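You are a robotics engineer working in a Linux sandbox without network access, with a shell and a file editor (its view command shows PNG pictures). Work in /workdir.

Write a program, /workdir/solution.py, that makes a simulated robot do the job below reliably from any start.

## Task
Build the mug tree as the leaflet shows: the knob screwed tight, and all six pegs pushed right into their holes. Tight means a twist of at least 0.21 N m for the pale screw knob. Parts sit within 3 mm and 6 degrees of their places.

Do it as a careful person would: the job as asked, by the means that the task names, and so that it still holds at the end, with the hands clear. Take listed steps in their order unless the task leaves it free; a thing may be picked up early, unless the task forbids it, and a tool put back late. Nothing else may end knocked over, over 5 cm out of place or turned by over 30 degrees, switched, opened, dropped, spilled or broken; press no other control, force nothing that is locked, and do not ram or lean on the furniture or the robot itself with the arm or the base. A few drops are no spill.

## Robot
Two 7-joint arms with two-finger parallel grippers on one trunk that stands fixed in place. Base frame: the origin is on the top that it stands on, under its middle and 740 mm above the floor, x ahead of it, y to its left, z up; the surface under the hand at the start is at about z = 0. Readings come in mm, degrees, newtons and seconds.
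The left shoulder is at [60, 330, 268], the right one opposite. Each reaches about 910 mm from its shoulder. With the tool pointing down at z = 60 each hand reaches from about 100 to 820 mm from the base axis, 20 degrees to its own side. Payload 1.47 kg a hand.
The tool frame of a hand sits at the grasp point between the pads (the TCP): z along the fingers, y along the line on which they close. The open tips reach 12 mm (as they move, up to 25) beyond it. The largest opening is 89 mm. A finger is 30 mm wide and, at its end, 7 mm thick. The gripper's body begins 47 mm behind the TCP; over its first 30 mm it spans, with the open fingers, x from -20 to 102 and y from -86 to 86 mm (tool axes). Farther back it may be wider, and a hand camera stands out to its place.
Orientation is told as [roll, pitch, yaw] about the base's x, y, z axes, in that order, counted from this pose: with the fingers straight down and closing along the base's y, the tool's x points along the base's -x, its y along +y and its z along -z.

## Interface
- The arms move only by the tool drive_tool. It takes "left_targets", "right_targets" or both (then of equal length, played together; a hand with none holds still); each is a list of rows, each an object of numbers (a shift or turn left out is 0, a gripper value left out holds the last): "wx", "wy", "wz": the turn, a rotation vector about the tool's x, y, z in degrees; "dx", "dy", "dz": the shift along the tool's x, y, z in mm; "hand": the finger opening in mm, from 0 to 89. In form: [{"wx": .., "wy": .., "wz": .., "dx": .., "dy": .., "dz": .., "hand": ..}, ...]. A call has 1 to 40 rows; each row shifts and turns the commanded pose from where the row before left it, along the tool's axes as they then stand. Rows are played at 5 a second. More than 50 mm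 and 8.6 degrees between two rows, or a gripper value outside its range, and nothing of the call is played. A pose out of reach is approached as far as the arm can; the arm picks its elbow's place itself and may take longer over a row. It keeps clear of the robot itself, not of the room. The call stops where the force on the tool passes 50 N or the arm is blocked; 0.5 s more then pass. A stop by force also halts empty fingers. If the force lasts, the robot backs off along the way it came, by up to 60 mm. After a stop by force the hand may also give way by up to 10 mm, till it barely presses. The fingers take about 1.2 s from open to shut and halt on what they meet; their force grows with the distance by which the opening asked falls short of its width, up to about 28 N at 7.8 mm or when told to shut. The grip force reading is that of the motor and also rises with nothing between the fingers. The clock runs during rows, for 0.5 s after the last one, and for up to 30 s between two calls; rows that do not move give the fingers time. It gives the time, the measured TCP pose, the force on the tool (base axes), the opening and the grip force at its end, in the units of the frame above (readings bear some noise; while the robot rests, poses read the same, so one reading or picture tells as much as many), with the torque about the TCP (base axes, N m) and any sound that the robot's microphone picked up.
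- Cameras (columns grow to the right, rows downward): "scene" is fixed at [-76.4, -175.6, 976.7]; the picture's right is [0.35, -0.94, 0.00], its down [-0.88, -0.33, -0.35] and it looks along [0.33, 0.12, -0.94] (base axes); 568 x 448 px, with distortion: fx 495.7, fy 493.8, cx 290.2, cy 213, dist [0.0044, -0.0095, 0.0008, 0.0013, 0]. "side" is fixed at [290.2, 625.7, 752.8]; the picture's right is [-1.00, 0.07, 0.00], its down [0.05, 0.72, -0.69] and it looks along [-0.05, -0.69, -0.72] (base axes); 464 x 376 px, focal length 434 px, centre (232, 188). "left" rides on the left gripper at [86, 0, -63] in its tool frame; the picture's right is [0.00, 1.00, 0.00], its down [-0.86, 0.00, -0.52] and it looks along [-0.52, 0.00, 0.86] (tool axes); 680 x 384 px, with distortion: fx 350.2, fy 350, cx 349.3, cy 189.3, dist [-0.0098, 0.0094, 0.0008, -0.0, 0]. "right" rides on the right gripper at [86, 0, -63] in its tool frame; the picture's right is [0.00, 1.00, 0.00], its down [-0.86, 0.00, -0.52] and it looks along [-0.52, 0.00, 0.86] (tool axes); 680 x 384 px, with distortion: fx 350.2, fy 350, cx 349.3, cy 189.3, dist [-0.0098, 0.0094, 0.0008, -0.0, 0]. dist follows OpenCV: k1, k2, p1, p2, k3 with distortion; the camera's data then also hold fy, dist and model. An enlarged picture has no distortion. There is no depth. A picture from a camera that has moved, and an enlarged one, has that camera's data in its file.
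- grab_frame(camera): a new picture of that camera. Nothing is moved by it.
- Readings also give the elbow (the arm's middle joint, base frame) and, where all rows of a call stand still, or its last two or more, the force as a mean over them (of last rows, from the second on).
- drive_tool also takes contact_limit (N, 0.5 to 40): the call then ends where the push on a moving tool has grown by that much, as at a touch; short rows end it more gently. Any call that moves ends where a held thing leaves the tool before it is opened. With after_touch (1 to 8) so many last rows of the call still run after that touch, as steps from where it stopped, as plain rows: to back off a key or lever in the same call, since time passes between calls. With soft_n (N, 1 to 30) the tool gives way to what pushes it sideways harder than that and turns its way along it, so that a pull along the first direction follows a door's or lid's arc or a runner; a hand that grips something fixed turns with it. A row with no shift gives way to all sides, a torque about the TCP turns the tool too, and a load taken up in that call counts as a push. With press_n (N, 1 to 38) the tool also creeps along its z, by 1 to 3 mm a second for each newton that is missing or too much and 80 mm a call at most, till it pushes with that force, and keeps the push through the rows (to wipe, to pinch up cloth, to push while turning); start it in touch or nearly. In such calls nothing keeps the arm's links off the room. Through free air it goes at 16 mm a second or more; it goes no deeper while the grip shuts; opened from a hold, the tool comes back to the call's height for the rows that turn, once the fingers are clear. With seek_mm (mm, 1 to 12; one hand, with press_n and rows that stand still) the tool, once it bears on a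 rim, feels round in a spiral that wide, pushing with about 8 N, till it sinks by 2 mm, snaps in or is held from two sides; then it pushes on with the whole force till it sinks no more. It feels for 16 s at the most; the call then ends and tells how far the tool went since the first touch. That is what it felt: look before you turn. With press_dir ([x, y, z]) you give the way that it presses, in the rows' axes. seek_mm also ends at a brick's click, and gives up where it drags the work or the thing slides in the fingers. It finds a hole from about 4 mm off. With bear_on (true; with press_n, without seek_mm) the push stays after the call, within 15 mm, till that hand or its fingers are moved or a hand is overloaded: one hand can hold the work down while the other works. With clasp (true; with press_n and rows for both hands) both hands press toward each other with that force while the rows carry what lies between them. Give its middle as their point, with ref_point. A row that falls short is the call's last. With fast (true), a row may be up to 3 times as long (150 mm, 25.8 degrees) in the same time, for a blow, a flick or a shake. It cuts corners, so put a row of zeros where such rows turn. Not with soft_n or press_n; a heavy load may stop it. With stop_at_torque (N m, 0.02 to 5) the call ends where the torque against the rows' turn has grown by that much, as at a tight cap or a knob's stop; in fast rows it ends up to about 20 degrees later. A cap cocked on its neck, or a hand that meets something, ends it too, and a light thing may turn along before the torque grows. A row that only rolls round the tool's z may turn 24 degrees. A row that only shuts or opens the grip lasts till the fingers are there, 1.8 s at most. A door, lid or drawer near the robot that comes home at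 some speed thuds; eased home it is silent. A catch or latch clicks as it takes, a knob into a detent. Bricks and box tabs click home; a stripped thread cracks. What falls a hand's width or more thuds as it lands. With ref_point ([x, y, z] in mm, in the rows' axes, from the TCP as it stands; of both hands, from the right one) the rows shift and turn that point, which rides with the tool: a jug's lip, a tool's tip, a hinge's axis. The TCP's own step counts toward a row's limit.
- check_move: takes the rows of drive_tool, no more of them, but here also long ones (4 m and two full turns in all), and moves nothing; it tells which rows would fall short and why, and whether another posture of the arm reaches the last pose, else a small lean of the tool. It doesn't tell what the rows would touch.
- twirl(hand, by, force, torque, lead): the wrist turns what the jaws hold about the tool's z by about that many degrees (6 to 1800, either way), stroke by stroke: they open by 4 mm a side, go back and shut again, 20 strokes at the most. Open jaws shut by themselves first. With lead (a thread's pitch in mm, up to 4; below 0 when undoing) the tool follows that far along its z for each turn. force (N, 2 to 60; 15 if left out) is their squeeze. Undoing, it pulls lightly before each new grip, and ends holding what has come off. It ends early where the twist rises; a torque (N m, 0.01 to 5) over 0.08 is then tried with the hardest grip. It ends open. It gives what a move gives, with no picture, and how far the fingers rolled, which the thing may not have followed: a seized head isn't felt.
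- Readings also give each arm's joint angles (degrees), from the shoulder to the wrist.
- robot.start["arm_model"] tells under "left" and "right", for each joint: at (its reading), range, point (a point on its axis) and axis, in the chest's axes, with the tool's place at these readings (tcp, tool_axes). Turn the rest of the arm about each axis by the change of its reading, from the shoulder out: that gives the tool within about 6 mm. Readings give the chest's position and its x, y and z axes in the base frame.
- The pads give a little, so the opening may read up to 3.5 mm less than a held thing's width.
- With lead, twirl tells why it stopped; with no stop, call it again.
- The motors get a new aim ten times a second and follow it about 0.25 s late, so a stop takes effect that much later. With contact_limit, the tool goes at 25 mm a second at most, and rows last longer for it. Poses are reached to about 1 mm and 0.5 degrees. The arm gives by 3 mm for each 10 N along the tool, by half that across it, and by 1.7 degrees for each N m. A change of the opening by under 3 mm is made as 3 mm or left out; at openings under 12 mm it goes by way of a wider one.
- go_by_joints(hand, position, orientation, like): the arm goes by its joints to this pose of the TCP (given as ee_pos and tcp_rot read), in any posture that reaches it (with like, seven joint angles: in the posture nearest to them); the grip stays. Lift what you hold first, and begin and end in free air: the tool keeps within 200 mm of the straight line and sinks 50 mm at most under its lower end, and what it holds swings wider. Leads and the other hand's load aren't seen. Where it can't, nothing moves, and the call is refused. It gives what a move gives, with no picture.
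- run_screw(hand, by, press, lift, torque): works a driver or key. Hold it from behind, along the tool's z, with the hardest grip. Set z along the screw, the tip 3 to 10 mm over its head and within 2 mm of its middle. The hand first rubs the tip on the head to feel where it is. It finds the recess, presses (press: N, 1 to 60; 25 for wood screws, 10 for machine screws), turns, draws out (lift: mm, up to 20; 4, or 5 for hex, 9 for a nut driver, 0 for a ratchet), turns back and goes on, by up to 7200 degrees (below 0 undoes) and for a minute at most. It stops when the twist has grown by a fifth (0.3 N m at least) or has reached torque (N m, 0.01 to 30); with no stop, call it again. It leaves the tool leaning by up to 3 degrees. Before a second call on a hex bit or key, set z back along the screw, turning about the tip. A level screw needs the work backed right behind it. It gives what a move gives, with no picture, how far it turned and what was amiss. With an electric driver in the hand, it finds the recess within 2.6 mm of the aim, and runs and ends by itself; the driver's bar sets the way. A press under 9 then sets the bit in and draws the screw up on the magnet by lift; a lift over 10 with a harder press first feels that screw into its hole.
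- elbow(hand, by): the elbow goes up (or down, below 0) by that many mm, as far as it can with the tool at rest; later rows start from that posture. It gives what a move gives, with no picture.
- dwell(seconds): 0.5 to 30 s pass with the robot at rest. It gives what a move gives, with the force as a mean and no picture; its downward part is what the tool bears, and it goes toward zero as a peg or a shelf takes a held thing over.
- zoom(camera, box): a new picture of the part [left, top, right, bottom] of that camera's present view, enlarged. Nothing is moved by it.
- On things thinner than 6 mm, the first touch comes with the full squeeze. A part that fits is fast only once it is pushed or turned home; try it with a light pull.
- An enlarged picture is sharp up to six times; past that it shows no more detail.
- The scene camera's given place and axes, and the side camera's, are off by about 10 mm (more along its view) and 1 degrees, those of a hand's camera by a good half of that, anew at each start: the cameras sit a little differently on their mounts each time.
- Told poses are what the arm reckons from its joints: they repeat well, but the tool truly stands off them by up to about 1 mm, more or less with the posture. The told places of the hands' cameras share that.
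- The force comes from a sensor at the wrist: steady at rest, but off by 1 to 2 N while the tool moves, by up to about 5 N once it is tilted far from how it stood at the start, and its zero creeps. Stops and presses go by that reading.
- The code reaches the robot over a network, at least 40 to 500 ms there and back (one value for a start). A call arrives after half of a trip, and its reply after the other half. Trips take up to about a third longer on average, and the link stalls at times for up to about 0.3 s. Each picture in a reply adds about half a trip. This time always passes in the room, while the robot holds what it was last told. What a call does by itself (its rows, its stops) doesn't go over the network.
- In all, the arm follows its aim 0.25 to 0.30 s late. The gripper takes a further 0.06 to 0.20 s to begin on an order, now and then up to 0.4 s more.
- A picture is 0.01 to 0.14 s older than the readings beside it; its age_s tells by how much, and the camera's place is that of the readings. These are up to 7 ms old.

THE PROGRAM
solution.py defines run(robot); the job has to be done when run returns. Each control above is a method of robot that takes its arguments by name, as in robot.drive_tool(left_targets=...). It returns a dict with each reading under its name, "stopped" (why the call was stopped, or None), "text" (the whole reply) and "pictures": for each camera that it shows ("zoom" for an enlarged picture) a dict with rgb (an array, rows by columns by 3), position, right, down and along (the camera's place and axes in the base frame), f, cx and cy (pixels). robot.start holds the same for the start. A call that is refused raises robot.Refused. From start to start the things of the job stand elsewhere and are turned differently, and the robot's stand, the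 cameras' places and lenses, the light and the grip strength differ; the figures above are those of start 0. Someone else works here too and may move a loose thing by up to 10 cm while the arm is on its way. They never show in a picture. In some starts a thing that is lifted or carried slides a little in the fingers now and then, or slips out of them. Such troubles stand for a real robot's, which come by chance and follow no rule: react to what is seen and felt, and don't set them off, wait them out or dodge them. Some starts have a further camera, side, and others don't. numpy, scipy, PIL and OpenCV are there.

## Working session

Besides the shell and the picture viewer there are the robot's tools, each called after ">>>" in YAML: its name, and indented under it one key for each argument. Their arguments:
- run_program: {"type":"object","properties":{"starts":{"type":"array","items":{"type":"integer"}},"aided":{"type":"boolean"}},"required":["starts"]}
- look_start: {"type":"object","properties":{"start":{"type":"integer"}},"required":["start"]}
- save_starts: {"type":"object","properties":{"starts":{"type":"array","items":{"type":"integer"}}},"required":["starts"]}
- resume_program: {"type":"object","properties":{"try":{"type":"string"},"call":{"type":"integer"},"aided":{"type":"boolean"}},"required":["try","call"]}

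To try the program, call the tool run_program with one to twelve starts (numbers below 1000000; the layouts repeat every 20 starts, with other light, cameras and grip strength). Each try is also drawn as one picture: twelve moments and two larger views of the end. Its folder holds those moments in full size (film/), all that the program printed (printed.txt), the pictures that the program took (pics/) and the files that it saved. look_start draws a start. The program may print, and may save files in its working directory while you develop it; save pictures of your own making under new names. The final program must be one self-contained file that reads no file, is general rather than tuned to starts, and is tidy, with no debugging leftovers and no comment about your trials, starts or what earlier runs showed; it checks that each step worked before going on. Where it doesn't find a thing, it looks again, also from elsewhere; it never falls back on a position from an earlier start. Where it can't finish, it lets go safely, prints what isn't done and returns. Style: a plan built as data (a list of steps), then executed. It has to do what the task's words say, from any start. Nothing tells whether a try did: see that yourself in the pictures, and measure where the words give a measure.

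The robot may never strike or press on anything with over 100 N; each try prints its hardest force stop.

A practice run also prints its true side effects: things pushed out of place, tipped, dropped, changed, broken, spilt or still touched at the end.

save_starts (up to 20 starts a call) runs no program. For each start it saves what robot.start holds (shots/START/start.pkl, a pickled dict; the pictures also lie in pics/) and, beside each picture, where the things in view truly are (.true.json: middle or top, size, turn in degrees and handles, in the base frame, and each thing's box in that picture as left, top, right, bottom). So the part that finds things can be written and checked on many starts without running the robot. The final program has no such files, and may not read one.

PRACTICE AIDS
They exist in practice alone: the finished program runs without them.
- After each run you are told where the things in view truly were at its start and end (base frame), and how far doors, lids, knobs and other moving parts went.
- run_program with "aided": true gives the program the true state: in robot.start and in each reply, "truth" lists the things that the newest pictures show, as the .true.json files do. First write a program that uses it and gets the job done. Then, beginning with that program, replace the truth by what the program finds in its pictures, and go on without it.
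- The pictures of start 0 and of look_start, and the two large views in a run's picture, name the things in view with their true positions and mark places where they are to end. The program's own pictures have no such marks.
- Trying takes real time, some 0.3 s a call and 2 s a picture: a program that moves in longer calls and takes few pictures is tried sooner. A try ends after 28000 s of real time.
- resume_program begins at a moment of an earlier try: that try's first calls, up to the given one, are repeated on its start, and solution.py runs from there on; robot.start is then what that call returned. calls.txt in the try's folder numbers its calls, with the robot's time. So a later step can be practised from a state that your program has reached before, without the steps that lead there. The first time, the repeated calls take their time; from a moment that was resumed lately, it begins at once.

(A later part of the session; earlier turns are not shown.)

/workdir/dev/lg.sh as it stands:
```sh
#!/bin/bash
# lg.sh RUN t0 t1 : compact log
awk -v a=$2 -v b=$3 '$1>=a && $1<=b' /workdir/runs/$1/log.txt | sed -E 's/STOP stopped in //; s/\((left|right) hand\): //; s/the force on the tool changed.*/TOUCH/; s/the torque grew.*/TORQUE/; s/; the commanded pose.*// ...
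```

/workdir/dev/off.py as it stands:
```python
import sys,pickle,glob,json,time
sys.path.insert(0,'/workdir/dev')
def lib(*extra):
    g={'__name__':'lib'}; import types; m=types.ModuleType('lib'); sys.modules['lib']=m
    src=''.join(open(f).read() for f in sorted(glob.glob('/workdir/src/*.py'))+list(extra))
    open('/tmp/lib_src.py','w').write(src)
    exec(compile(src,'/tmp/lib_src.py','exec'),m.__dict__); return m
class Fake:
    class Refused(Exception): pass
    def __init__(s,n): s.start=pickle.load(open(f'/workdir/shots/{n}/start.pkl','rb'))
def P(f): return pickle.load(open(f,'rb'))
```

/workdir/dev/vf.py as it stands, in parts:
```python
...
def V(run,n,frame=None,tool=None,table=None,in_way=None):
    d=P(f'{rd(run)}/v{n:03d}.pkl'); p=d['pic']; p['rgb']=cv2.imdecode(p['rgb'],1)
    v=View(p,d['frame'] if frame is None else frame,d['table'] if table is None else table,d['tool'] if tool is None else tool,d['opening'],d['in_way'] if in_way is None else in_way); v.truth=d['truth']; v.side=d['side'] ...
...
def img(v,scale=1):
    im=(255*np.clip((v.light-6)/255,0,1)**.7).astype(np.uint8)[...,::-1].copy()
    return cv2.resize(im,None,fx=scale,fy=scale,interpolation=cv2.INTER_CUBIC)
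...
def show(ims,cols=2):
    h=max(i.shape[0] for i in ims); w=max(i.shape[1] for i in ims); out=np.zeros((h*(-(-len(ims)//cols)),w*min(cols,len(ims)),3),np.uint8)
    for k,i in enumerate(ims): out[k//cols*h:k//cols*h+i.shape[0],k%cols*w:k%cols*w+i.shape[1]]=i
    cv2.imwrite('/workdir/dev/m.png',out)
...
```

```bash
cd /workdir && T=1 W=900 dev/lg.sh 020_start44 616 920 | grep -v "fit#.*measure_holes" | grep -v "fit#.*measure_peg" | sed -E "s/\('(foot|mallet|spacer|collar|knob|hub)'[^)]*\),?//g; s/\('peg',[0-9-]+,[0-9-]+,14[34],[^)]*\),?//g" | grep -v "turn_tree" | cut -c1-180
```

```text
 616.3 r fit_peg n6 p[308.8 34.1 203.3] F[0.4 0.3 -0.1] tw-0.01 o30.0 
 616.3 PIC 68 right fit_peg>look []
 616.3 fit#217 fit_peg>measure_seated_peg v[68] ['peg'] d[-0.6 -0.4 -3.] r[1.4 1.4 0.1] -> [234.1 116.3 112.5] yaw-49.2 ag0.99 n102
 616.3 ===== upper peg 1
 620.8 r take_peg>park>travel n14 p[319.3 -429.7 411.3] F[0.5 -0.5 -0.2] tw-0.00 o30.0 
 638.1 r take>go>travel n13 p[203.9 -79.1 168.7] F[0.6 -0.3 -0.1] tw0.01 o30.0 
 638.1 PIC 70 right fetch>take>look []
 638.1 fit#219 inspect>confirm>settle v[70] ['peg'] d[-0.8 -0.4 0.] r[0. 0. 0.] -> [203.1 -79.1 8.] yaw0.0 ag0.91 n100
 640.0 r take>steer n3 p[202.9 -78.9 135.4] F[0.8 -0.2 0.3] tw0.01 o30.0 
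 643.1 r take>steer n3 c5 p[203.5 -79.2 83.9] F[0.7 -0.2 0.] tw0.00 o30.0 
 644.5 r take>steer n3 c5 p[202.6 -79.2 73.] F[0.7 -0.2 -0.4] tw-0.00 o30.0 
 644.5 PIC 71 right fetch>take>look []
 644.5 fit#220 take>confirm>settle v[71] ['peg'] d[-1.3 0.9 0.] r[0. 0. 0.] -> [201.8 -78.2 8.] yaw0.0 ag1.00 n74
 646.5 r fetch>take>set_fingers n1 p[202.6 -79.1 73.1] F[0.4 -0.3 -0.4] tw-0.00 o13.9 
 648.4 r fetch>take n5 p[203.4 -79.4 103.2] F[0.6 -0.3 -0.2] tw-0.00 o13.9 
 649.7 r fetch>take n3 p[202.9 -79.4 164.1] F[1. -0.2 -0.2] tw-0.01 o13.9 
 654.3 r fit_peg>go>travel n17 p[296.6 48.8 292.7] F[0.4 0.2 -0.2] tw0.01 o13.9 
 654.3 PIC 72 right fit_peg>sight_hole>look [('peg',288,59,281,-137,49),]
 654.3 PIC 73 right fit_peg>sight_hole>look [('peg',288,59,281,-137,49),]
 654.3 fit#233 fit_peg>sight_hole>measure_hub v[73] ['hub'] d[-0.8 0.1 0.] r[0. 0. 0.] -> [228.3 124.8 200.] yaw-48.9 ag0.99 n97
 656.9 r fit_peg>steer n2 p[297.9 60.3 286.] F[0.7 0.3 -0.1] tw-0.00 o13.9 
 656.9 PIC 74 right fit_peg>sight_hole>look [('peg',288,70,275,-131,50),]
 656.9 PIC 75 right fit_peg>sight_hole>look [('peg',288,70,275,-131,50),]
 656.9 fit#249 fit_peg>sight_hole>measure_hub v[75] ['hub'] d[-0. -0.1 -0.2] r[0. 0. 0.] -> [228.3 124.8 199.8] yaw-43.2 ag1.00 n96
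 659.5 r push_in>steer n2 p[291.5 67.2 273.5] F[0.6 0.3 0.1] tw0.01 o13.9 
 663.5 r fit_peg>push_in n16 c7 p[278.7 78.8 262.4] F[2.2 -0.2 -1.7] tw0.01 o13.9 
 665.4 r fit_peg>push_in n4 c13 p[274.6 82.4 257.5] F[1.7 -0.4 0.] tw0.01 o13.9 row 4 TOUCH
 666.8 r fit_peg>release>set_fingers n1 p[274.6 82.4 257.5] F[0.7 0.1 0.] tw0.01 o29.5 
 668.8 r fit_peg n6 p[317.8 43.8 305.8] F[0.5 0.1 0.] tw0.01 o29.5 
 668.8 PIC 76 right fit_peg>look [('peg',265,91,246,-129,52),]
 668.8 fit#253 fit_peg>measure_seated_peg v[76] ['peg'] d[-2.8 -0.4 -3.1] r[1.4 0.7 -0.7] -> [234.4 117.2 213.9] yaw-42.9 ag0.99 n100
 668.8 ===== upper peg 2
 673.4 r take_peg>park>travel n14 p[318.9 -429.6 411.9] F[0.7 -0.3 0.2] tw0.00 o29.5 
 696.9 r take>go>travel n15 p[177.6 -38.8 168.8] F[0.2 -0.3 -0.2] tw0.00 o29.5 
 696.9 PIC 78 right fetch>take>look [('peg',188,97,246,129,52),]
 696.9 fit#255 inspect>confirm>settle v[78] ['peg'] d[-1. -0. 0.] r[0. 0. 0.] -> [177.3 -39.2 8.] yaw0.0 ag0.91 n100
 698.9 r take>steer n3 p[177.3 -39.9 135.7] F[0.4 -0.5 0.3] tw0.01 o29.5 
 701.7 r take>steer n3 c5 p[177.5 -39.3 83.7] F[0.7 -0.3 -0.1] tw0.01 o29.5 
 703.1 r take>steer n3 c5 p[177.3 -38.7 73.5] F[0.8 -0.1 -0.1] tw0.02 o29.5 
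 703.1 PIC 79 right fetch>take>look [('peg',188,97,246,130,52),]
 703.1 fit#256 take>confirm>settle v[79] ['peg'] d[-3. -1.4 0.] r[0. 0. 0.] -> [174.3 -40.6 8.] yaw0.0 ag0.94 n30
 705.3 r fetch>take>set_fingers n1 p[177.3 -38.8 73.3] F[0.4 -0.2 -0.1] tw0.01 o13.9 
 707.0 r fetch>take n5 p[177. -38.9 103.8] F[0.7 -0.2 -0.2] tw0.00 o13.9 
 708.4 r fetch>take n3 p[177.5 -38.9 163.4] F[0.4 -0.5 -0.5] tw0.00 o13.9 
 712.5 r fit_peg>go>travel n14 p[305.4 58. 292.5] F[0.5 0.2 0.3] tw0.00 o13.9 
 712.5 PIC 80 right fit_peg>sight_hole>look [('peg',295,67,281,140,49),('peg',188,97,246,130,52),]
 712.5 PIC 81 right fit_peg>sight_hole>look [('peg',295,67,281,140,49),('peg',188,97,246,130,52),]
 712.5 fit#269 fit_peg>sight_hole>measure_hub v[81] ['hub'] d[-0.3 0.8 -0.] r[0. 0. 0.] -> [228.6 125. 200.] yaw-162.9 ag0.99 n97
 712.5 !!!!! Misjudged the peg and its hole are far out of line
 733.9 r fit_peg>go>travel n16 p[299.6 50.3 291.6] F[0.5 0. 0.] tw0.01 o13.9 
 733.9 PIC 83 right fit_peg>sight_hole>look [('peg',286,60,277,-3,50),('peg',182,111,246,112,52),]
 733.9 PIC 84 right fit_peg>sight_hole>look [('peg',286,60,277,-2,50),('peg',182,111,246,112,52),]
 733.9 fit#286 fit_peg>sight_hole>measure_hub v[84] ['hub'] d[-0.2 0.7 0.1] r[0. 0. 0.] -> [229.4 125.9 200.1] yaw-165.6 ag1.00 n93
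 736.5 r fit_peg>steer n2 p[301.3 60.7 288.9] F[0.6 0. -0.2] tw0.01 o13.9 
 736.5 PIC 85 right fit_peg>sight_hole>look [('peg',288,69,274,0,50),('peg',182,111,245,112,52),]
 736.5 PIC 86 right fit_peg>sight_hole>look [('peg',288,69,274,0,50),('peg',182,111,245,112,52),]
 736.5 fit#302 fit_peg>sight_hole>measure_hub v[86] ['hub'] d[-0.1 0.3 0.] r[0. 0. 0.] -> [229.3 126.2 200.] yaw-162.9 ag1.00 n96
 739.0 r push_in>steer n2 p[295.4 66.7 277.1] F[0.7 0.1 0.1] tw0.01 o13.9 
 743.0 r fit_peg>push_in n16 c7 p[281.8 79. 265.4] F[0.6 0.5 -0.2] tw0.00 o13.9 
 744.6 r fit_peg>push_in n4 c13 p[278.1 83. 261.] F[3.7 -4.5 5.8] tw-0.01 o13.9 
 746.4 r fit_peg>release>set_fingers n1 p[278. 82.9 261.1] F[0.6 -0.1 0.1] tw0.01 o30.0 
 748.4 r fit_peg n6 p[317.5 44.6 306.2] F[0.7 -0.2 -0.1] tw-0.01 o30.0 
 748.4 PIC 87 right fit_peg>look [('peg',265,91,245,4,52),('peg',182,111,245,113,52),]
 748.4 fit#306 fit_peg>measure_seated_peg v[87] ['peg'] d[0.2 1. -3.] r[1.3 1.2 -0.2] -> [237.8 119.7 214.5] yaw-43.0 ag1.00 n104
 748.4 ===== upper peg 3
 753.0 r take_peg>park>travel n14 p[319. -429. 412.1] F[0.7 0. -0.1] tw0.01 o30.0 
 755.1 r take_peg>park>straighten n0 {'position': [319.0, -429.0, 412.1], 'orientation': [-0.1, 0.1, 90.0], 'like': [-16.78, -35.57, -2.57, 118.29, -1.51, 97.25, 70.94]} p[319.1 -4
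 779.5 r take>go>travel n22 p[217. -13. 167.4] F[0.8 -0.3 0.2] tw0.01 o30.0 
 779.5 PIC 89 right fetch>take>look [('peg',189,97,245,-98,52),('peg',226,175,245,12,52),]
 779.5 fit#308 inspect>confirm>settle v[89] ['peg'] d[-0.6 -1. 0.] r[0. 0. 0.] -> [217.5 -13.8 8.] yaw0.0 ag0.99 n99
 781.4 r take>steer n3 p[217.9 -13. 136.3] F[0.6 -0.1 0.3] tw0.01 o30.0 
 784.4 r take>steer n3 c5 p[217.2 -14.4 89.] F[0.4 -1. 0.4] tw0.01 o30.0 row 3 TOUCH
 784.4 !!!!! Lost something is in the way to the peg
 785.4 r take>release>set_fingers n1 p[217.3 -14.3 89.1] F[0.6 -1. 0.2] tw0.00 o30.0 
 787.0 r fetch>take n4 p[217.7 -14.7 183.8] F[0.8 -0.6 0.] tw0.00 o30.0 
 788.5 l recover>stand_off>set_fingers n1 p[230.3 125.2 298.8] F[0.1 0.2 0.7] tw0.03 o54.8 
 789.9 l recover>stand_off n3 p[230. 125. 369.] F[0.1 0.3 0.2] tw0.02 o54.8 
 794.0 r views_from_above>park>travel n14 p[320.6 -429.7 409.8] F[0.6 -0.5 0.] tw0.01 o30.0 
 800.0 l survey>views_from_above>travel n24 p[400.1 230.2 410.3] F[-0.2 0. 0.] tw0.02 o19.9 
 800.0 PIC 90 left survey>views_from_above>look [('peg',189,97,245,-98,52),('peg',226,175,245,11,52),]
 803.7 l survey>views_from_above>travel n11 p[309.8 129.2 409.7] F[0.4 0.1 0.3] tw0.01 o54.8 
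 803.7 PIC 91 left survey>views_from_above>look [('peg',189,97,245,-98,52),('peg',226,175,245,11,52),]
 806.8 l survey>views_from_above>travel n7 p[308.7 349.9 409.6] F[0.6 0. 0.3] tw0.01 o88.8 
 806.8 PIC 92 left survey>views_from_above>look [('peg',189,97,245,-98,52),('peg',226,175,245,11,52),]
 809.1 l views_from_above>park>travel n4 p[319.7 430.5 409.9] F[0.6 0.5 0.5] tw0.04 o88.8 
 813.3 r survey>views_from_above>travel n15 p[400.5 -229.1 409.5] F[0.8 -0.5 0.3] tw0.01 o19.9 
 813.3 PIC 93 right survey>views_from_above>look [('peg',189,97,245,-98,52),('peg',226,175,245,11,52),]
 817.0 r survey>views_from_above>travel n11 p[310.5 -129.6 410.1] F[0.9 -0.5 0.4] tw-0.00 o54.8 
 817.0 PIC 94 right survey>views_from_above>look [('peg',189,97,245,-98,52),('peg',226,175,245,11,52),]
 820.1 r survey>views_from_above>travel n7 p[310.9 -349.7 409.9] F[0.8 -0.2 0.2] tw0.00 o88.8 
 820.1 PIC 95 right survey>views_from_above>look [('peg',189,97,245,-98,52),('peg',226,175,245,11,52),]
 820.1 fit#309 place_foot>find_foot>settle v[90, 91, 92, 93, 94, 95] ['foot'] d[-2.6 -2.1 0.] r[0. 0. 0.] -> [229.4 126.9 0.] yaw0.0 ag0.70 n284
 820.1 fit#310 place_foot>find_foot>settle v[90, 91, 92, 93, 94, 95] ['foot'] d[0.8 -4.6 0.] r[0. 0. 0.] -> [687.8 -624.6 0.] yaw0.0 ag0.31 n81
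 820.1 STOCK foot [229.4 126.9] [('peg', 218, -12, 56, 0), ] leaflet (array([500., 495.]), np.float64(2.0)) wall (array([0.6, -0.8, 0.]), np.float64(915.0))
 826.4 r take_peg>park>travel n4 p[321. -429.8 410.3] F[0.5 -0.3 -0.1] tw0.01 o88.8 
 828.0 r take_peg>park>straighten n0 {'position': [321.0, -429.8, 410.3], 'orientation': [0.0, 0.2, -89.9], 'like': [-2.73, -36.55, -11.0, 118.17, -6.59, 97.82, -102.51]} p[321.2 -
 832.7 l reach_for_knob>go>travel n17 p[229.2 126.5 369.2] F[0.1 -0.1 0.6] tw0.03 o54.8 
 832.7 PIC 96 left reach_for_knob>over_knob>look [('peg',189,97,245,-98,52),('peg',226,175,245,11,52),]
 832.7 fit#311 reach_for_knob>over_knob>measure_tree v[96] ['hub', 'collar', 'knob'] d[1.1 -1.2 1.1] r[0. 0. 0.] -> [230.4 125.7 201.1] yaw77.0 ag0.95 n228
 834.4 l reach_for_knob>steer n1 p[231.3 126.2 347.] F[0.3 0.2 0.7] tw0.03 o54.8 
 836.8 l reach_for_knob>steer n3 c5 p[230.1 125.5 305.2] F[0.5 0.3 0.5] tw0.05 o54.8 
 849.2 r take>go>travel n21 p[219.1 -12.2 170.] F[0.7 -0.4 0.] tw0.01 o30.0 
 849.2 PIC 98 right fetch>take>look [('peg',190,97,246,-98,52),('peg',227,174,246,12,52),]
 849.2 fit#313 inspect>confirm>settle v[98] ['peg'] d[-1.4 -0.1 0.] r[0. 0. 0.] -> [216.9 -12.5 8.] yaw0.0 ag0.87 n100
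 851.2 r take>steer n3 p[216.5 -12.4 135.9] F[0.6 -0.6 -0.1] tw0.01 o30.0 
 854.0 r take>steer n3 c5 p[217.7 -12.4 83.9] F[0.6 -0.6 0.1] tw0.01 o30.0 
 855.5 r take>steer n3 c5 p[217.1 -12.1 73.1] F[0.7 -0.4 -0.1] tw0.01 o30.0 
 855.5 PIC 99 right fetch>take>look [('peg',190,97,246,-98,52),('peg',227,174,246,12,52),]
 855.5 fit#314 take>confirm>settle v[99] ['peg'] d[-0.3 0.7 0.] r[0. 0. 0.] -> [216.6 -11.8 8.] yaw0.0 ag1.00 n74
 857.7 r fetch>take>set_fingers n1 p[217.1 -12.1 73.2] F[0.7 -0.3 -0.1] tw0.01 o13.9 
 859.5 r fetch>take n5 p[216.7 -11.9 103.] F[0.7 -0.5 0.] tw-0.00 o13.9 
 860.9 r fetch>take n3 p[216.9 -11.9 163.3] F[0.9 -0.3 -0.2] tw-0.00 o13.9 
 865.5 r fit_peg>go>travel n17 p[306.8 55.5 293.7] F[0.8 0.2 0.] tw0.00 o13.9 
 865.5 PIC 100 right fit_peg>sight_hole>look [('peg',189,97,245,-98,52),('peg',226,174,245,12,52),('peg',298,66,283,-131,50),]
 865.5 PIC 101 right fit_peg>sight_hole>look [('peg',189,97,245,-98,52),('peg',226,174,245,12,52),('peg',297,66,282,-131,49),]
 865.5 fit#327 fit_peg>sight_hole>measure_hub v[101] ['hub'] d[-0.1 -0.4 0.] r[0. 0. 0.] -> [230.4 124.8 200.] yaw77.0 ag1.00 n95
 865.5 !!!!! Misjudged the peg and its hole are far out of line
 886.4 r fit_peg>go>travel n16 p[302. 52.8 293.8] F[0.6 0.2 0.1] tw0.01 o13.9 
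 886.4 PIC 103 right fit_peg>sight_hole>look [('peg',183,110,246,-116,52),('peg',242,173,246,-6,52),('peg',294,63,283,-125,50),]
 886.4 PIC 104 right fit_peg>sight_hole>look [('peg',183,110,246,-116,52),('peg',242,173,246,-6,52),('peg',294,63,283,-125,50),]
 886.4 fit#344 fit_peg>sight_hole>measure_hub v[104] ['hub'] d[-0.9 0.2 -0.3] r[0. 0. 0.] -> [229.8 125. 199.7] yaw74.5 ag0.98 n92
 889.1 r fit_peg>steer n2 p[300. 59.9 285.8] F[0.6 0.3 0.] tw0.00 o13.9 
 889.1 PIC 105 right fit_peg>sight_hole>look [('peg',183,110,246,-116,52),('peg',242,173,246,-6,52),('peg',291,70,275,-122,50),]
 889.1 PIC 106 right fit_peg>sight_hole>look [('peg',183,110,246,-116,52),('peg',242,173,246,-6,52),('peg',291,70,275,-122,50),]
 889.1 fit#360 fit_peg>sight_hole>measure_hub v[106] ['hub'] d[0.3 -0.6 -0.2] r[0. 0. 0.] -> [230.1 124.3 199.8] yaw77.3 ag0.98 n92
 891.9 r push_in>steer n2 p[292.4 65.6 273.8] F[0.7 0. 0.2] tw0.01 o13.9 
 895.8 r fit_peg>push_in n16 c7 p[279.3 77.8 262.9] F[1.8 0.3 0.] tw0.01 o13.9 
 897.4 r fit_peg>push_in n4 c13 p[275.4 81.9 257.5] F[3.3 -4.8 5.5] tw0.02 o13.9 
 899.2 r fit_peg>release>set_fingers n1 p[275.5 81.8 257.6] F[0.7 0.3 0.4] tw0.01 o30.0 
 901.2 r fit_peg n6 p[314.5 44.7 302.7] F[0.7 0.1 0.1] tw0.00 o30.0 
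 901.2 PIC 107 right fit_peg>look [('peg',183,110,246,-116,52),('peg',242,173,246,-6,52),('peg',267,91,245,-126,52),]
 901.2 fit#364 fit_peg>measure_seated_peg v[107] ['peg'] d[-1.4 -0.3 -3.1] r[1.4 1.5 0.] -> [236.8 116.3 214.4] yaw-43.3 ag1.00 n100
 901.2 ===== hands clear
 904.1 l withdraw>stand_off>set_fingers n1 p[231.3 124.4 295.4] F[0.3 0.4 0.5] tw0.03 o54.8 
 905.4 l withdraw>stand_off n3 p[230.4 125. 366.] F[0.5 0.5 0.2] tw0.03 o54.8 
 910.1 l withdraw>park>travel n17 p[319. 429.8 411.1] F[0.2 0. 0.6] tw0.03 o54.8 
 914.1 r withdraw>park>travel n14 p[319.4 -430.5 410.5] F[0.8 -0.3 0.] tw-0.00 o30.0 
```

```bash
cd /workdir && grep -E "PIC" runs/020_start44/log.txt | awk '$1>390' | sed -E "s/\('(mallet|spacer|collar|peg)'[^)]*\),?//g" | grep -E "over_knob|take>look" | cut -c1-200 | head -24; J=1 dev/lg.sh 020_start44 464 480; sed -n '/^1[0-9][0-9] /p' runs/020_start44/calls.txt | sed -n 60,80p | cut -c1-200
```

```text
 407.3 PIC 37 left reach_for_knob>over_knob>look [('foot',228,126,141,-91,0),('hub',228,126,123,-180,0),('hub',228,126,225,0,0),('knob',228,126,294,148,0)]
 414.4 PIC 38 left turn_tree>over_knob>look [('foot',228,126,141,-91,0),('hub',228,126,123,-180,0),('hub',228,126,225,0,0),('knob',228,126,294,148,0)]
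 425.1 PIC 39 right fetch>take>look [('foot',228,126,141,-91,0),('hub',228,126,123,-180,0),('hub',228,126,225,0,0),('knob',228,126,294,148,0)]
 431.2 PIC 40 right fetch>take>look [('foot',228,126,141,-91,0),('hub',228,126,123,-180,0),('hub',228,126,225,0,0),('knob',228,126,294,148,0)]
 464.4 PIC 46 left turn_tree>over_knob>look [('foot',228,126,141,-91,0),('hub',228,126,123,-179,0),('hub',228,126,225,0,0),('knob',228,126,294,148,0)]
 485.1 PIC 47 right fetch>take>look [('foot',228,126,141,-179,0),('hub',228,126,123,92,0),('hub',228,126,225,-88,0),('knob',228,126,294,60,0)]
 491.8 PIC 48 right fetch>take>look [('foot',228,126,141,-179,0),('hub',228,126,123,92,0),('hub',228,126,225,-88,0),('knob',228,126,294,60,0)]
 524.7 PIC 54 left turn_tree>over_knob>look [('foot',228,126,141,-179,0),('hub',228,126,123,92,0),('hub',228,126,225,-88,0),('knob',228,126,294,60,0)]
 551.3 PIC 55 right fetch>take>look [('foot',228,125,141,59,0),('hub',228,126,123,-30,0),('hub',228,125,225,150,0),('knob',228,125,294,-62,0)]
 557.3 PIC 56 right fetch>take>look [('foot',228,125,141,59,0),('hub',228,126,123,-30,0),('hub',228,125,225,150,0),('knob',228,125,294,-62,0)]
 574.9 PIC 59 left turn_tree>over_knob>look [('foot',228,125,141,59,0),('hub',228,125,123,-30,0),('hub',228,125,225,150,0),('knob',228,125,294,-62,0)]
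 624.4 PIC 69 left turn_tree>over_knob>look [('foot',229,125,141,40,0),('hub',228,125,123,-49,0),('hub',228,125,225,131,0),('knob',229,125,294,-81,0)]
 638.1 PIC 70 right fetch>take>look [('foot',228,125,141,-14,0),('hub',228,125,123,-102,0),('hub',228,125,225,77,0),('knob',228,125,294,-134,0)]
 644.5 PIC 71 right fetch>take>look [('foot',228,125,141,-14,0),('hub',228,125,123,-102,0),('hub',228,125,225,77,0),('knob',228,125,294,-134,0)]
 676.1 PIC 77 left turn_tree>over_knob>look [('foot',229,125,141,-14,0),('hub',229,125,123,-103,0),('hub',229,125,225,77,0),('knob',229,125,294,-135,0)]
 696.9 PIC 78 right fetch>take>look [('foot',229,125,141,-116,0),('hub',229,125,123,155,0),('hub',229,125,225,-25,0),('knob',229,125,294,123,0)]
 703.1 PIC 79 right fetch>take>look [('foot',229,125,141,-116,0),('hub',229,125,123,155,0),('hub',229,125,225,-25,0),('knob',229,125,294,123,0)]
 721.6 PIC 82 left turn_tree>over_knob>look [('foot',229,125,141,-117,0),('hub',229,125,123,155,0),('hub',229,125,225,-26,0),('knob',229,125,294,123,0)]
 757.6 PIC 88 left turn_tree>over_knob>look [('foot',229,125,141,-135,0),('hub',230,125,123,137,0),('hub',230,125,225,-43,0),('knob',229,125,294,105,0)]
 779.5 PIC 89 right fetch>take>look [('foot',230,125,141,124,0),('hub',229,125,123,35,0),('hub',230,125,225,-145,0),('knob',230,125,294,3,0)]
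 832.7 PIC 96 left reach_for_knob>over_knob>look [('foot',230,125,141,124,0),('hub',230,125,123,35,0),('hub',230,125,225,-145,0),('knob',230,125,294,3,0)]
 838.7 PIC 97 left turn_tree>over_knob>look [('foot',230,125,141,124,0),('hub',230,125,123,35,0),('hub',230,125,225,-145,0),('knob',230,125,294,3,0)]
 849.2 PIC 98 right fetch>take>look [('foot',230,125,141,124,0),('hub',230,125,123,35,0),('hub',230,125,225,-145,0),('knob',231,125,294,3,0)]
 855.5 PIC 99 right fetch>take>look [('foot',230,125,141,124,0),('hub',230,125,123,35,0),('hub',230,125,225,-145,0),('knob',231,125,294,3,0)]
 464.4 l present_hole>turn_tree>set_fingers n1 p[228.6 126. 298.9] F[-0.1 0.3 -0.1] tw0.02 o54.8 J[23 -46 19 141 14 84 -161] 
 464.4 PIC 46 left turn_tree>over_knob>look
 464.4 fit#97 turn_tree>over_knob>measure_tree v[46] ['hub', 'collar', 'knob'] d[0.8 -0.2 -0.] r[0. 0. 0.] -> [228.8 126. 200.] yaw-119.7 ag0.99 n257
 465.9 l turn_tree>steer n1 p[229. 126.9 305.4] F[-0.2 0.1 -0.2] tw0.01 o54.8 J[23 -46 19 140 14 85 -161] 
 467.7 l present_hole>turn_tree>roll n4 p[228.6 126.1 305.1] F[-0.5 0.3 0.1] tw0.01 o46.0 J[8 -50 27 139 21 88 -119] 
 471.5 l present_hole>turn_tree>roll n8 p[228.5 126. 304.7] F[-0.5 1.4 0.] tw0.00 o31.2 J[23 -46 18 140 13 85 -160] 
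 474.2 l present_hole>turn_tree>roll n4 p[228.7 126.3 304.9] F[-0.1 0.1 0.] tw0.02 o45.6 J[8 -50 27 139 21 88 -119] 
 477.0 l present_hole>turn_tree>roll n8 p[229.1 126.1 304.4] F[-0.7 1.9 0.2] tw-0.01 o30.0 J[23 -46 19 140 13 85 -160] 
 478.0 l present_hole>turn_tree>set_fingers n1 p[229. 125.9 304.4] F[-0.6 1.7 0.2] tw-0.01 o30.0 J[23 -46 19 140 13 85 -160] 
 479.2 l present_hole>turn_tree>bear_down n2 {'press_n': 12.0, 'press_dir': [-0.01, -0.0, 1.0], 'bear_on': True} p[229.5 125.3 304.7] F[-4.3 4.7 14.1] tw0.02 o30.0 J[23 -46 19 140 13 84 -160
159 266.0 s drive_tool
160 268.9 s drive_tool
161 270.3 s drive_tool
162 270.5 s grab_frame
163 272.8 s drive_tool
164 274.6 s drive_tool
165 275.9 s drive_tool
166 276.6 s check_move
167 281.0 s drive_tool
168 281.2 s grab_frame
169 282.9 s drive_tool
170 283.2 s grab_frame
171 285.1 s drive_tool
172 286.1 s drive_tool
173 287.1 s drive_tool
174 288.6 s drive_tool
175 295.9 s drive_tool
176 297.3 s drive_tool
177 298.7 s drive_tool
178 299.9 s drive_tool
179 301.2 s drive_tool
```

```bash
cd /workdir && cat dev/vf.py | head -60; S=1 N=1 C=3 python3 dev/vf.py 020_start44 v38 v54 v88 v71 v79 v45
```

```text
# view/redo logged fits: python3 dev/vf.py RUN fit#...   (red = prior, green = result)
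import sys,os; sys.path.insert(0,'/workdir/dev')
from off import *
if 'lib' not in sys.modules: lib()
L=sys.modules['lib']; from lib import *
np.set_printoptions(suppress=True,linewidth=200,precision=2)
SH={s.name:s for s in (HUB,SPACER,COLLAR,KNOB,PEG,FOOT,ROD)}; SH['disc']=DISC; SH['block']=Turned("block","pale",[(12,0),(12,20)])
def rd(run): return run if '/' in run else glob.glob(f'/workdir/runs/{run}')[0]
def V(run,n,frame=None,tool=None,table=None,in_way=None):
    d=P(f'{rd(run)}/v{n:03d}.pkl'); p=d['pic']; p['rgb']=cv2.imdecode(p['rgb'],1)
    v=View(p,d['frame'] if frame is None else frame,d['table'] if table is None else table,d['tool'] if tool is None else tool,d['opening'],d['in_way'] if in_way is None else in_way); v.truth=d['truth']; v.side=d['side']; v.n=n; return v
_f={}
def F(run,k):
    if run not in _f: _f[run]=P(f'{rd(run)}/fits.pkl')
    f=dict(_f[run][k]); f['views']=[V(run,*a) for a in f['views']]
    for key in('things','hiding'): f[key]=[Thing(SH[n],T) for n,T in f[key] if n in SH]
    return f
def img(v,scale=1):
    im=(255*np.clip((v.light-6)/255,0,1)**.7).astype(np.uint8)[...,::-1].copy()
    return cv2.resize(im,None,fx=scale,fy=scale,interpolation=cv2.INTER_CUBIC)
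def dots(im,v,pts,c,scale=1):
    for q in (v.project(pts)+.5)*scale-.5: cv2.circle(im,tuple(np.round(np.clip(q,-999,9999)*8).astype(int)),9,c,-1,cv2.LINE_AA,3)
def show(ims,cols=2):
    h=max(i.shape[0] for i in ims); w=max(i.shape[1] for i in ims); out=np.zeros((h*(-(-len(ims)//cols)),w*min(cols,len(ims)),3),np.uint8)
    for k,i in enumerate(ims): out[k//cols*h:k//cols*h+i.shape[0],k%cols*w:k%cols*w+i.shape[1]]=i
    cv2.imwrite('/workdir/dev/m.png',out)
def drawfit(f,scale=1,motion=None):
    out=[]
    for v in f['views']:
        im=img(v,scale)
        for M,c in((np.eye(4),(0,0,255)),(f['motion'] if motion is None else motion,(0,255,0))): dots(im,v,visible_edges(v,[t.moved(M) for t in f['things']],f['hiding'],**f['marks']).points,c,scale)
        out.append(im)
    return out
if __name__=='__main__':
    sc=float(os.environ.get('S',1)); show([i for k in sys.argv[2:] for i in (drawfit(F(sys.argv[1],int(k)),sc)[-int(os.environ.get('N',9)):] if k[0]!='v' else [img(V(sys.argv[1],int(k[1:])),sc)])],int(os.environ.get('C',2)))
```

View /workdir/dev/m.png

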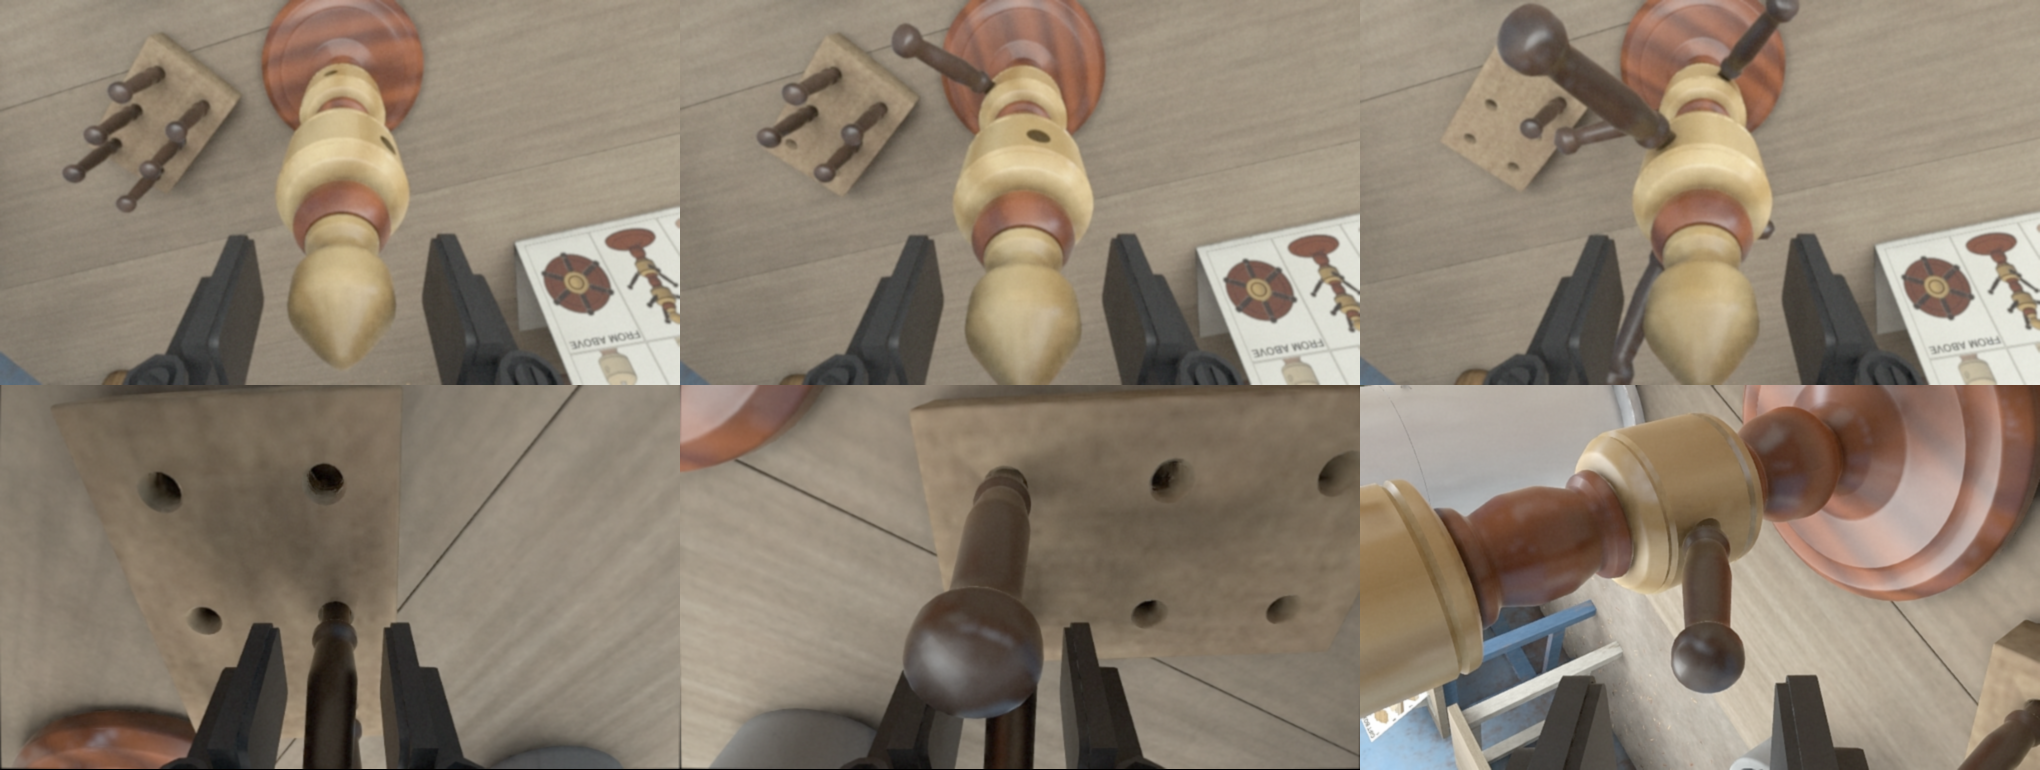

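```bash
cd /workdir && python3 - <<'E'
import sys; sys.path.insert(0,'dev')
from vf import *
show([img(V('020_start41',n)) for n in (8,9,10)]+[img(V('020_start53',n)) for n in (15,17,18,25,26,27)],3)
E
```

```text
(no output)
```

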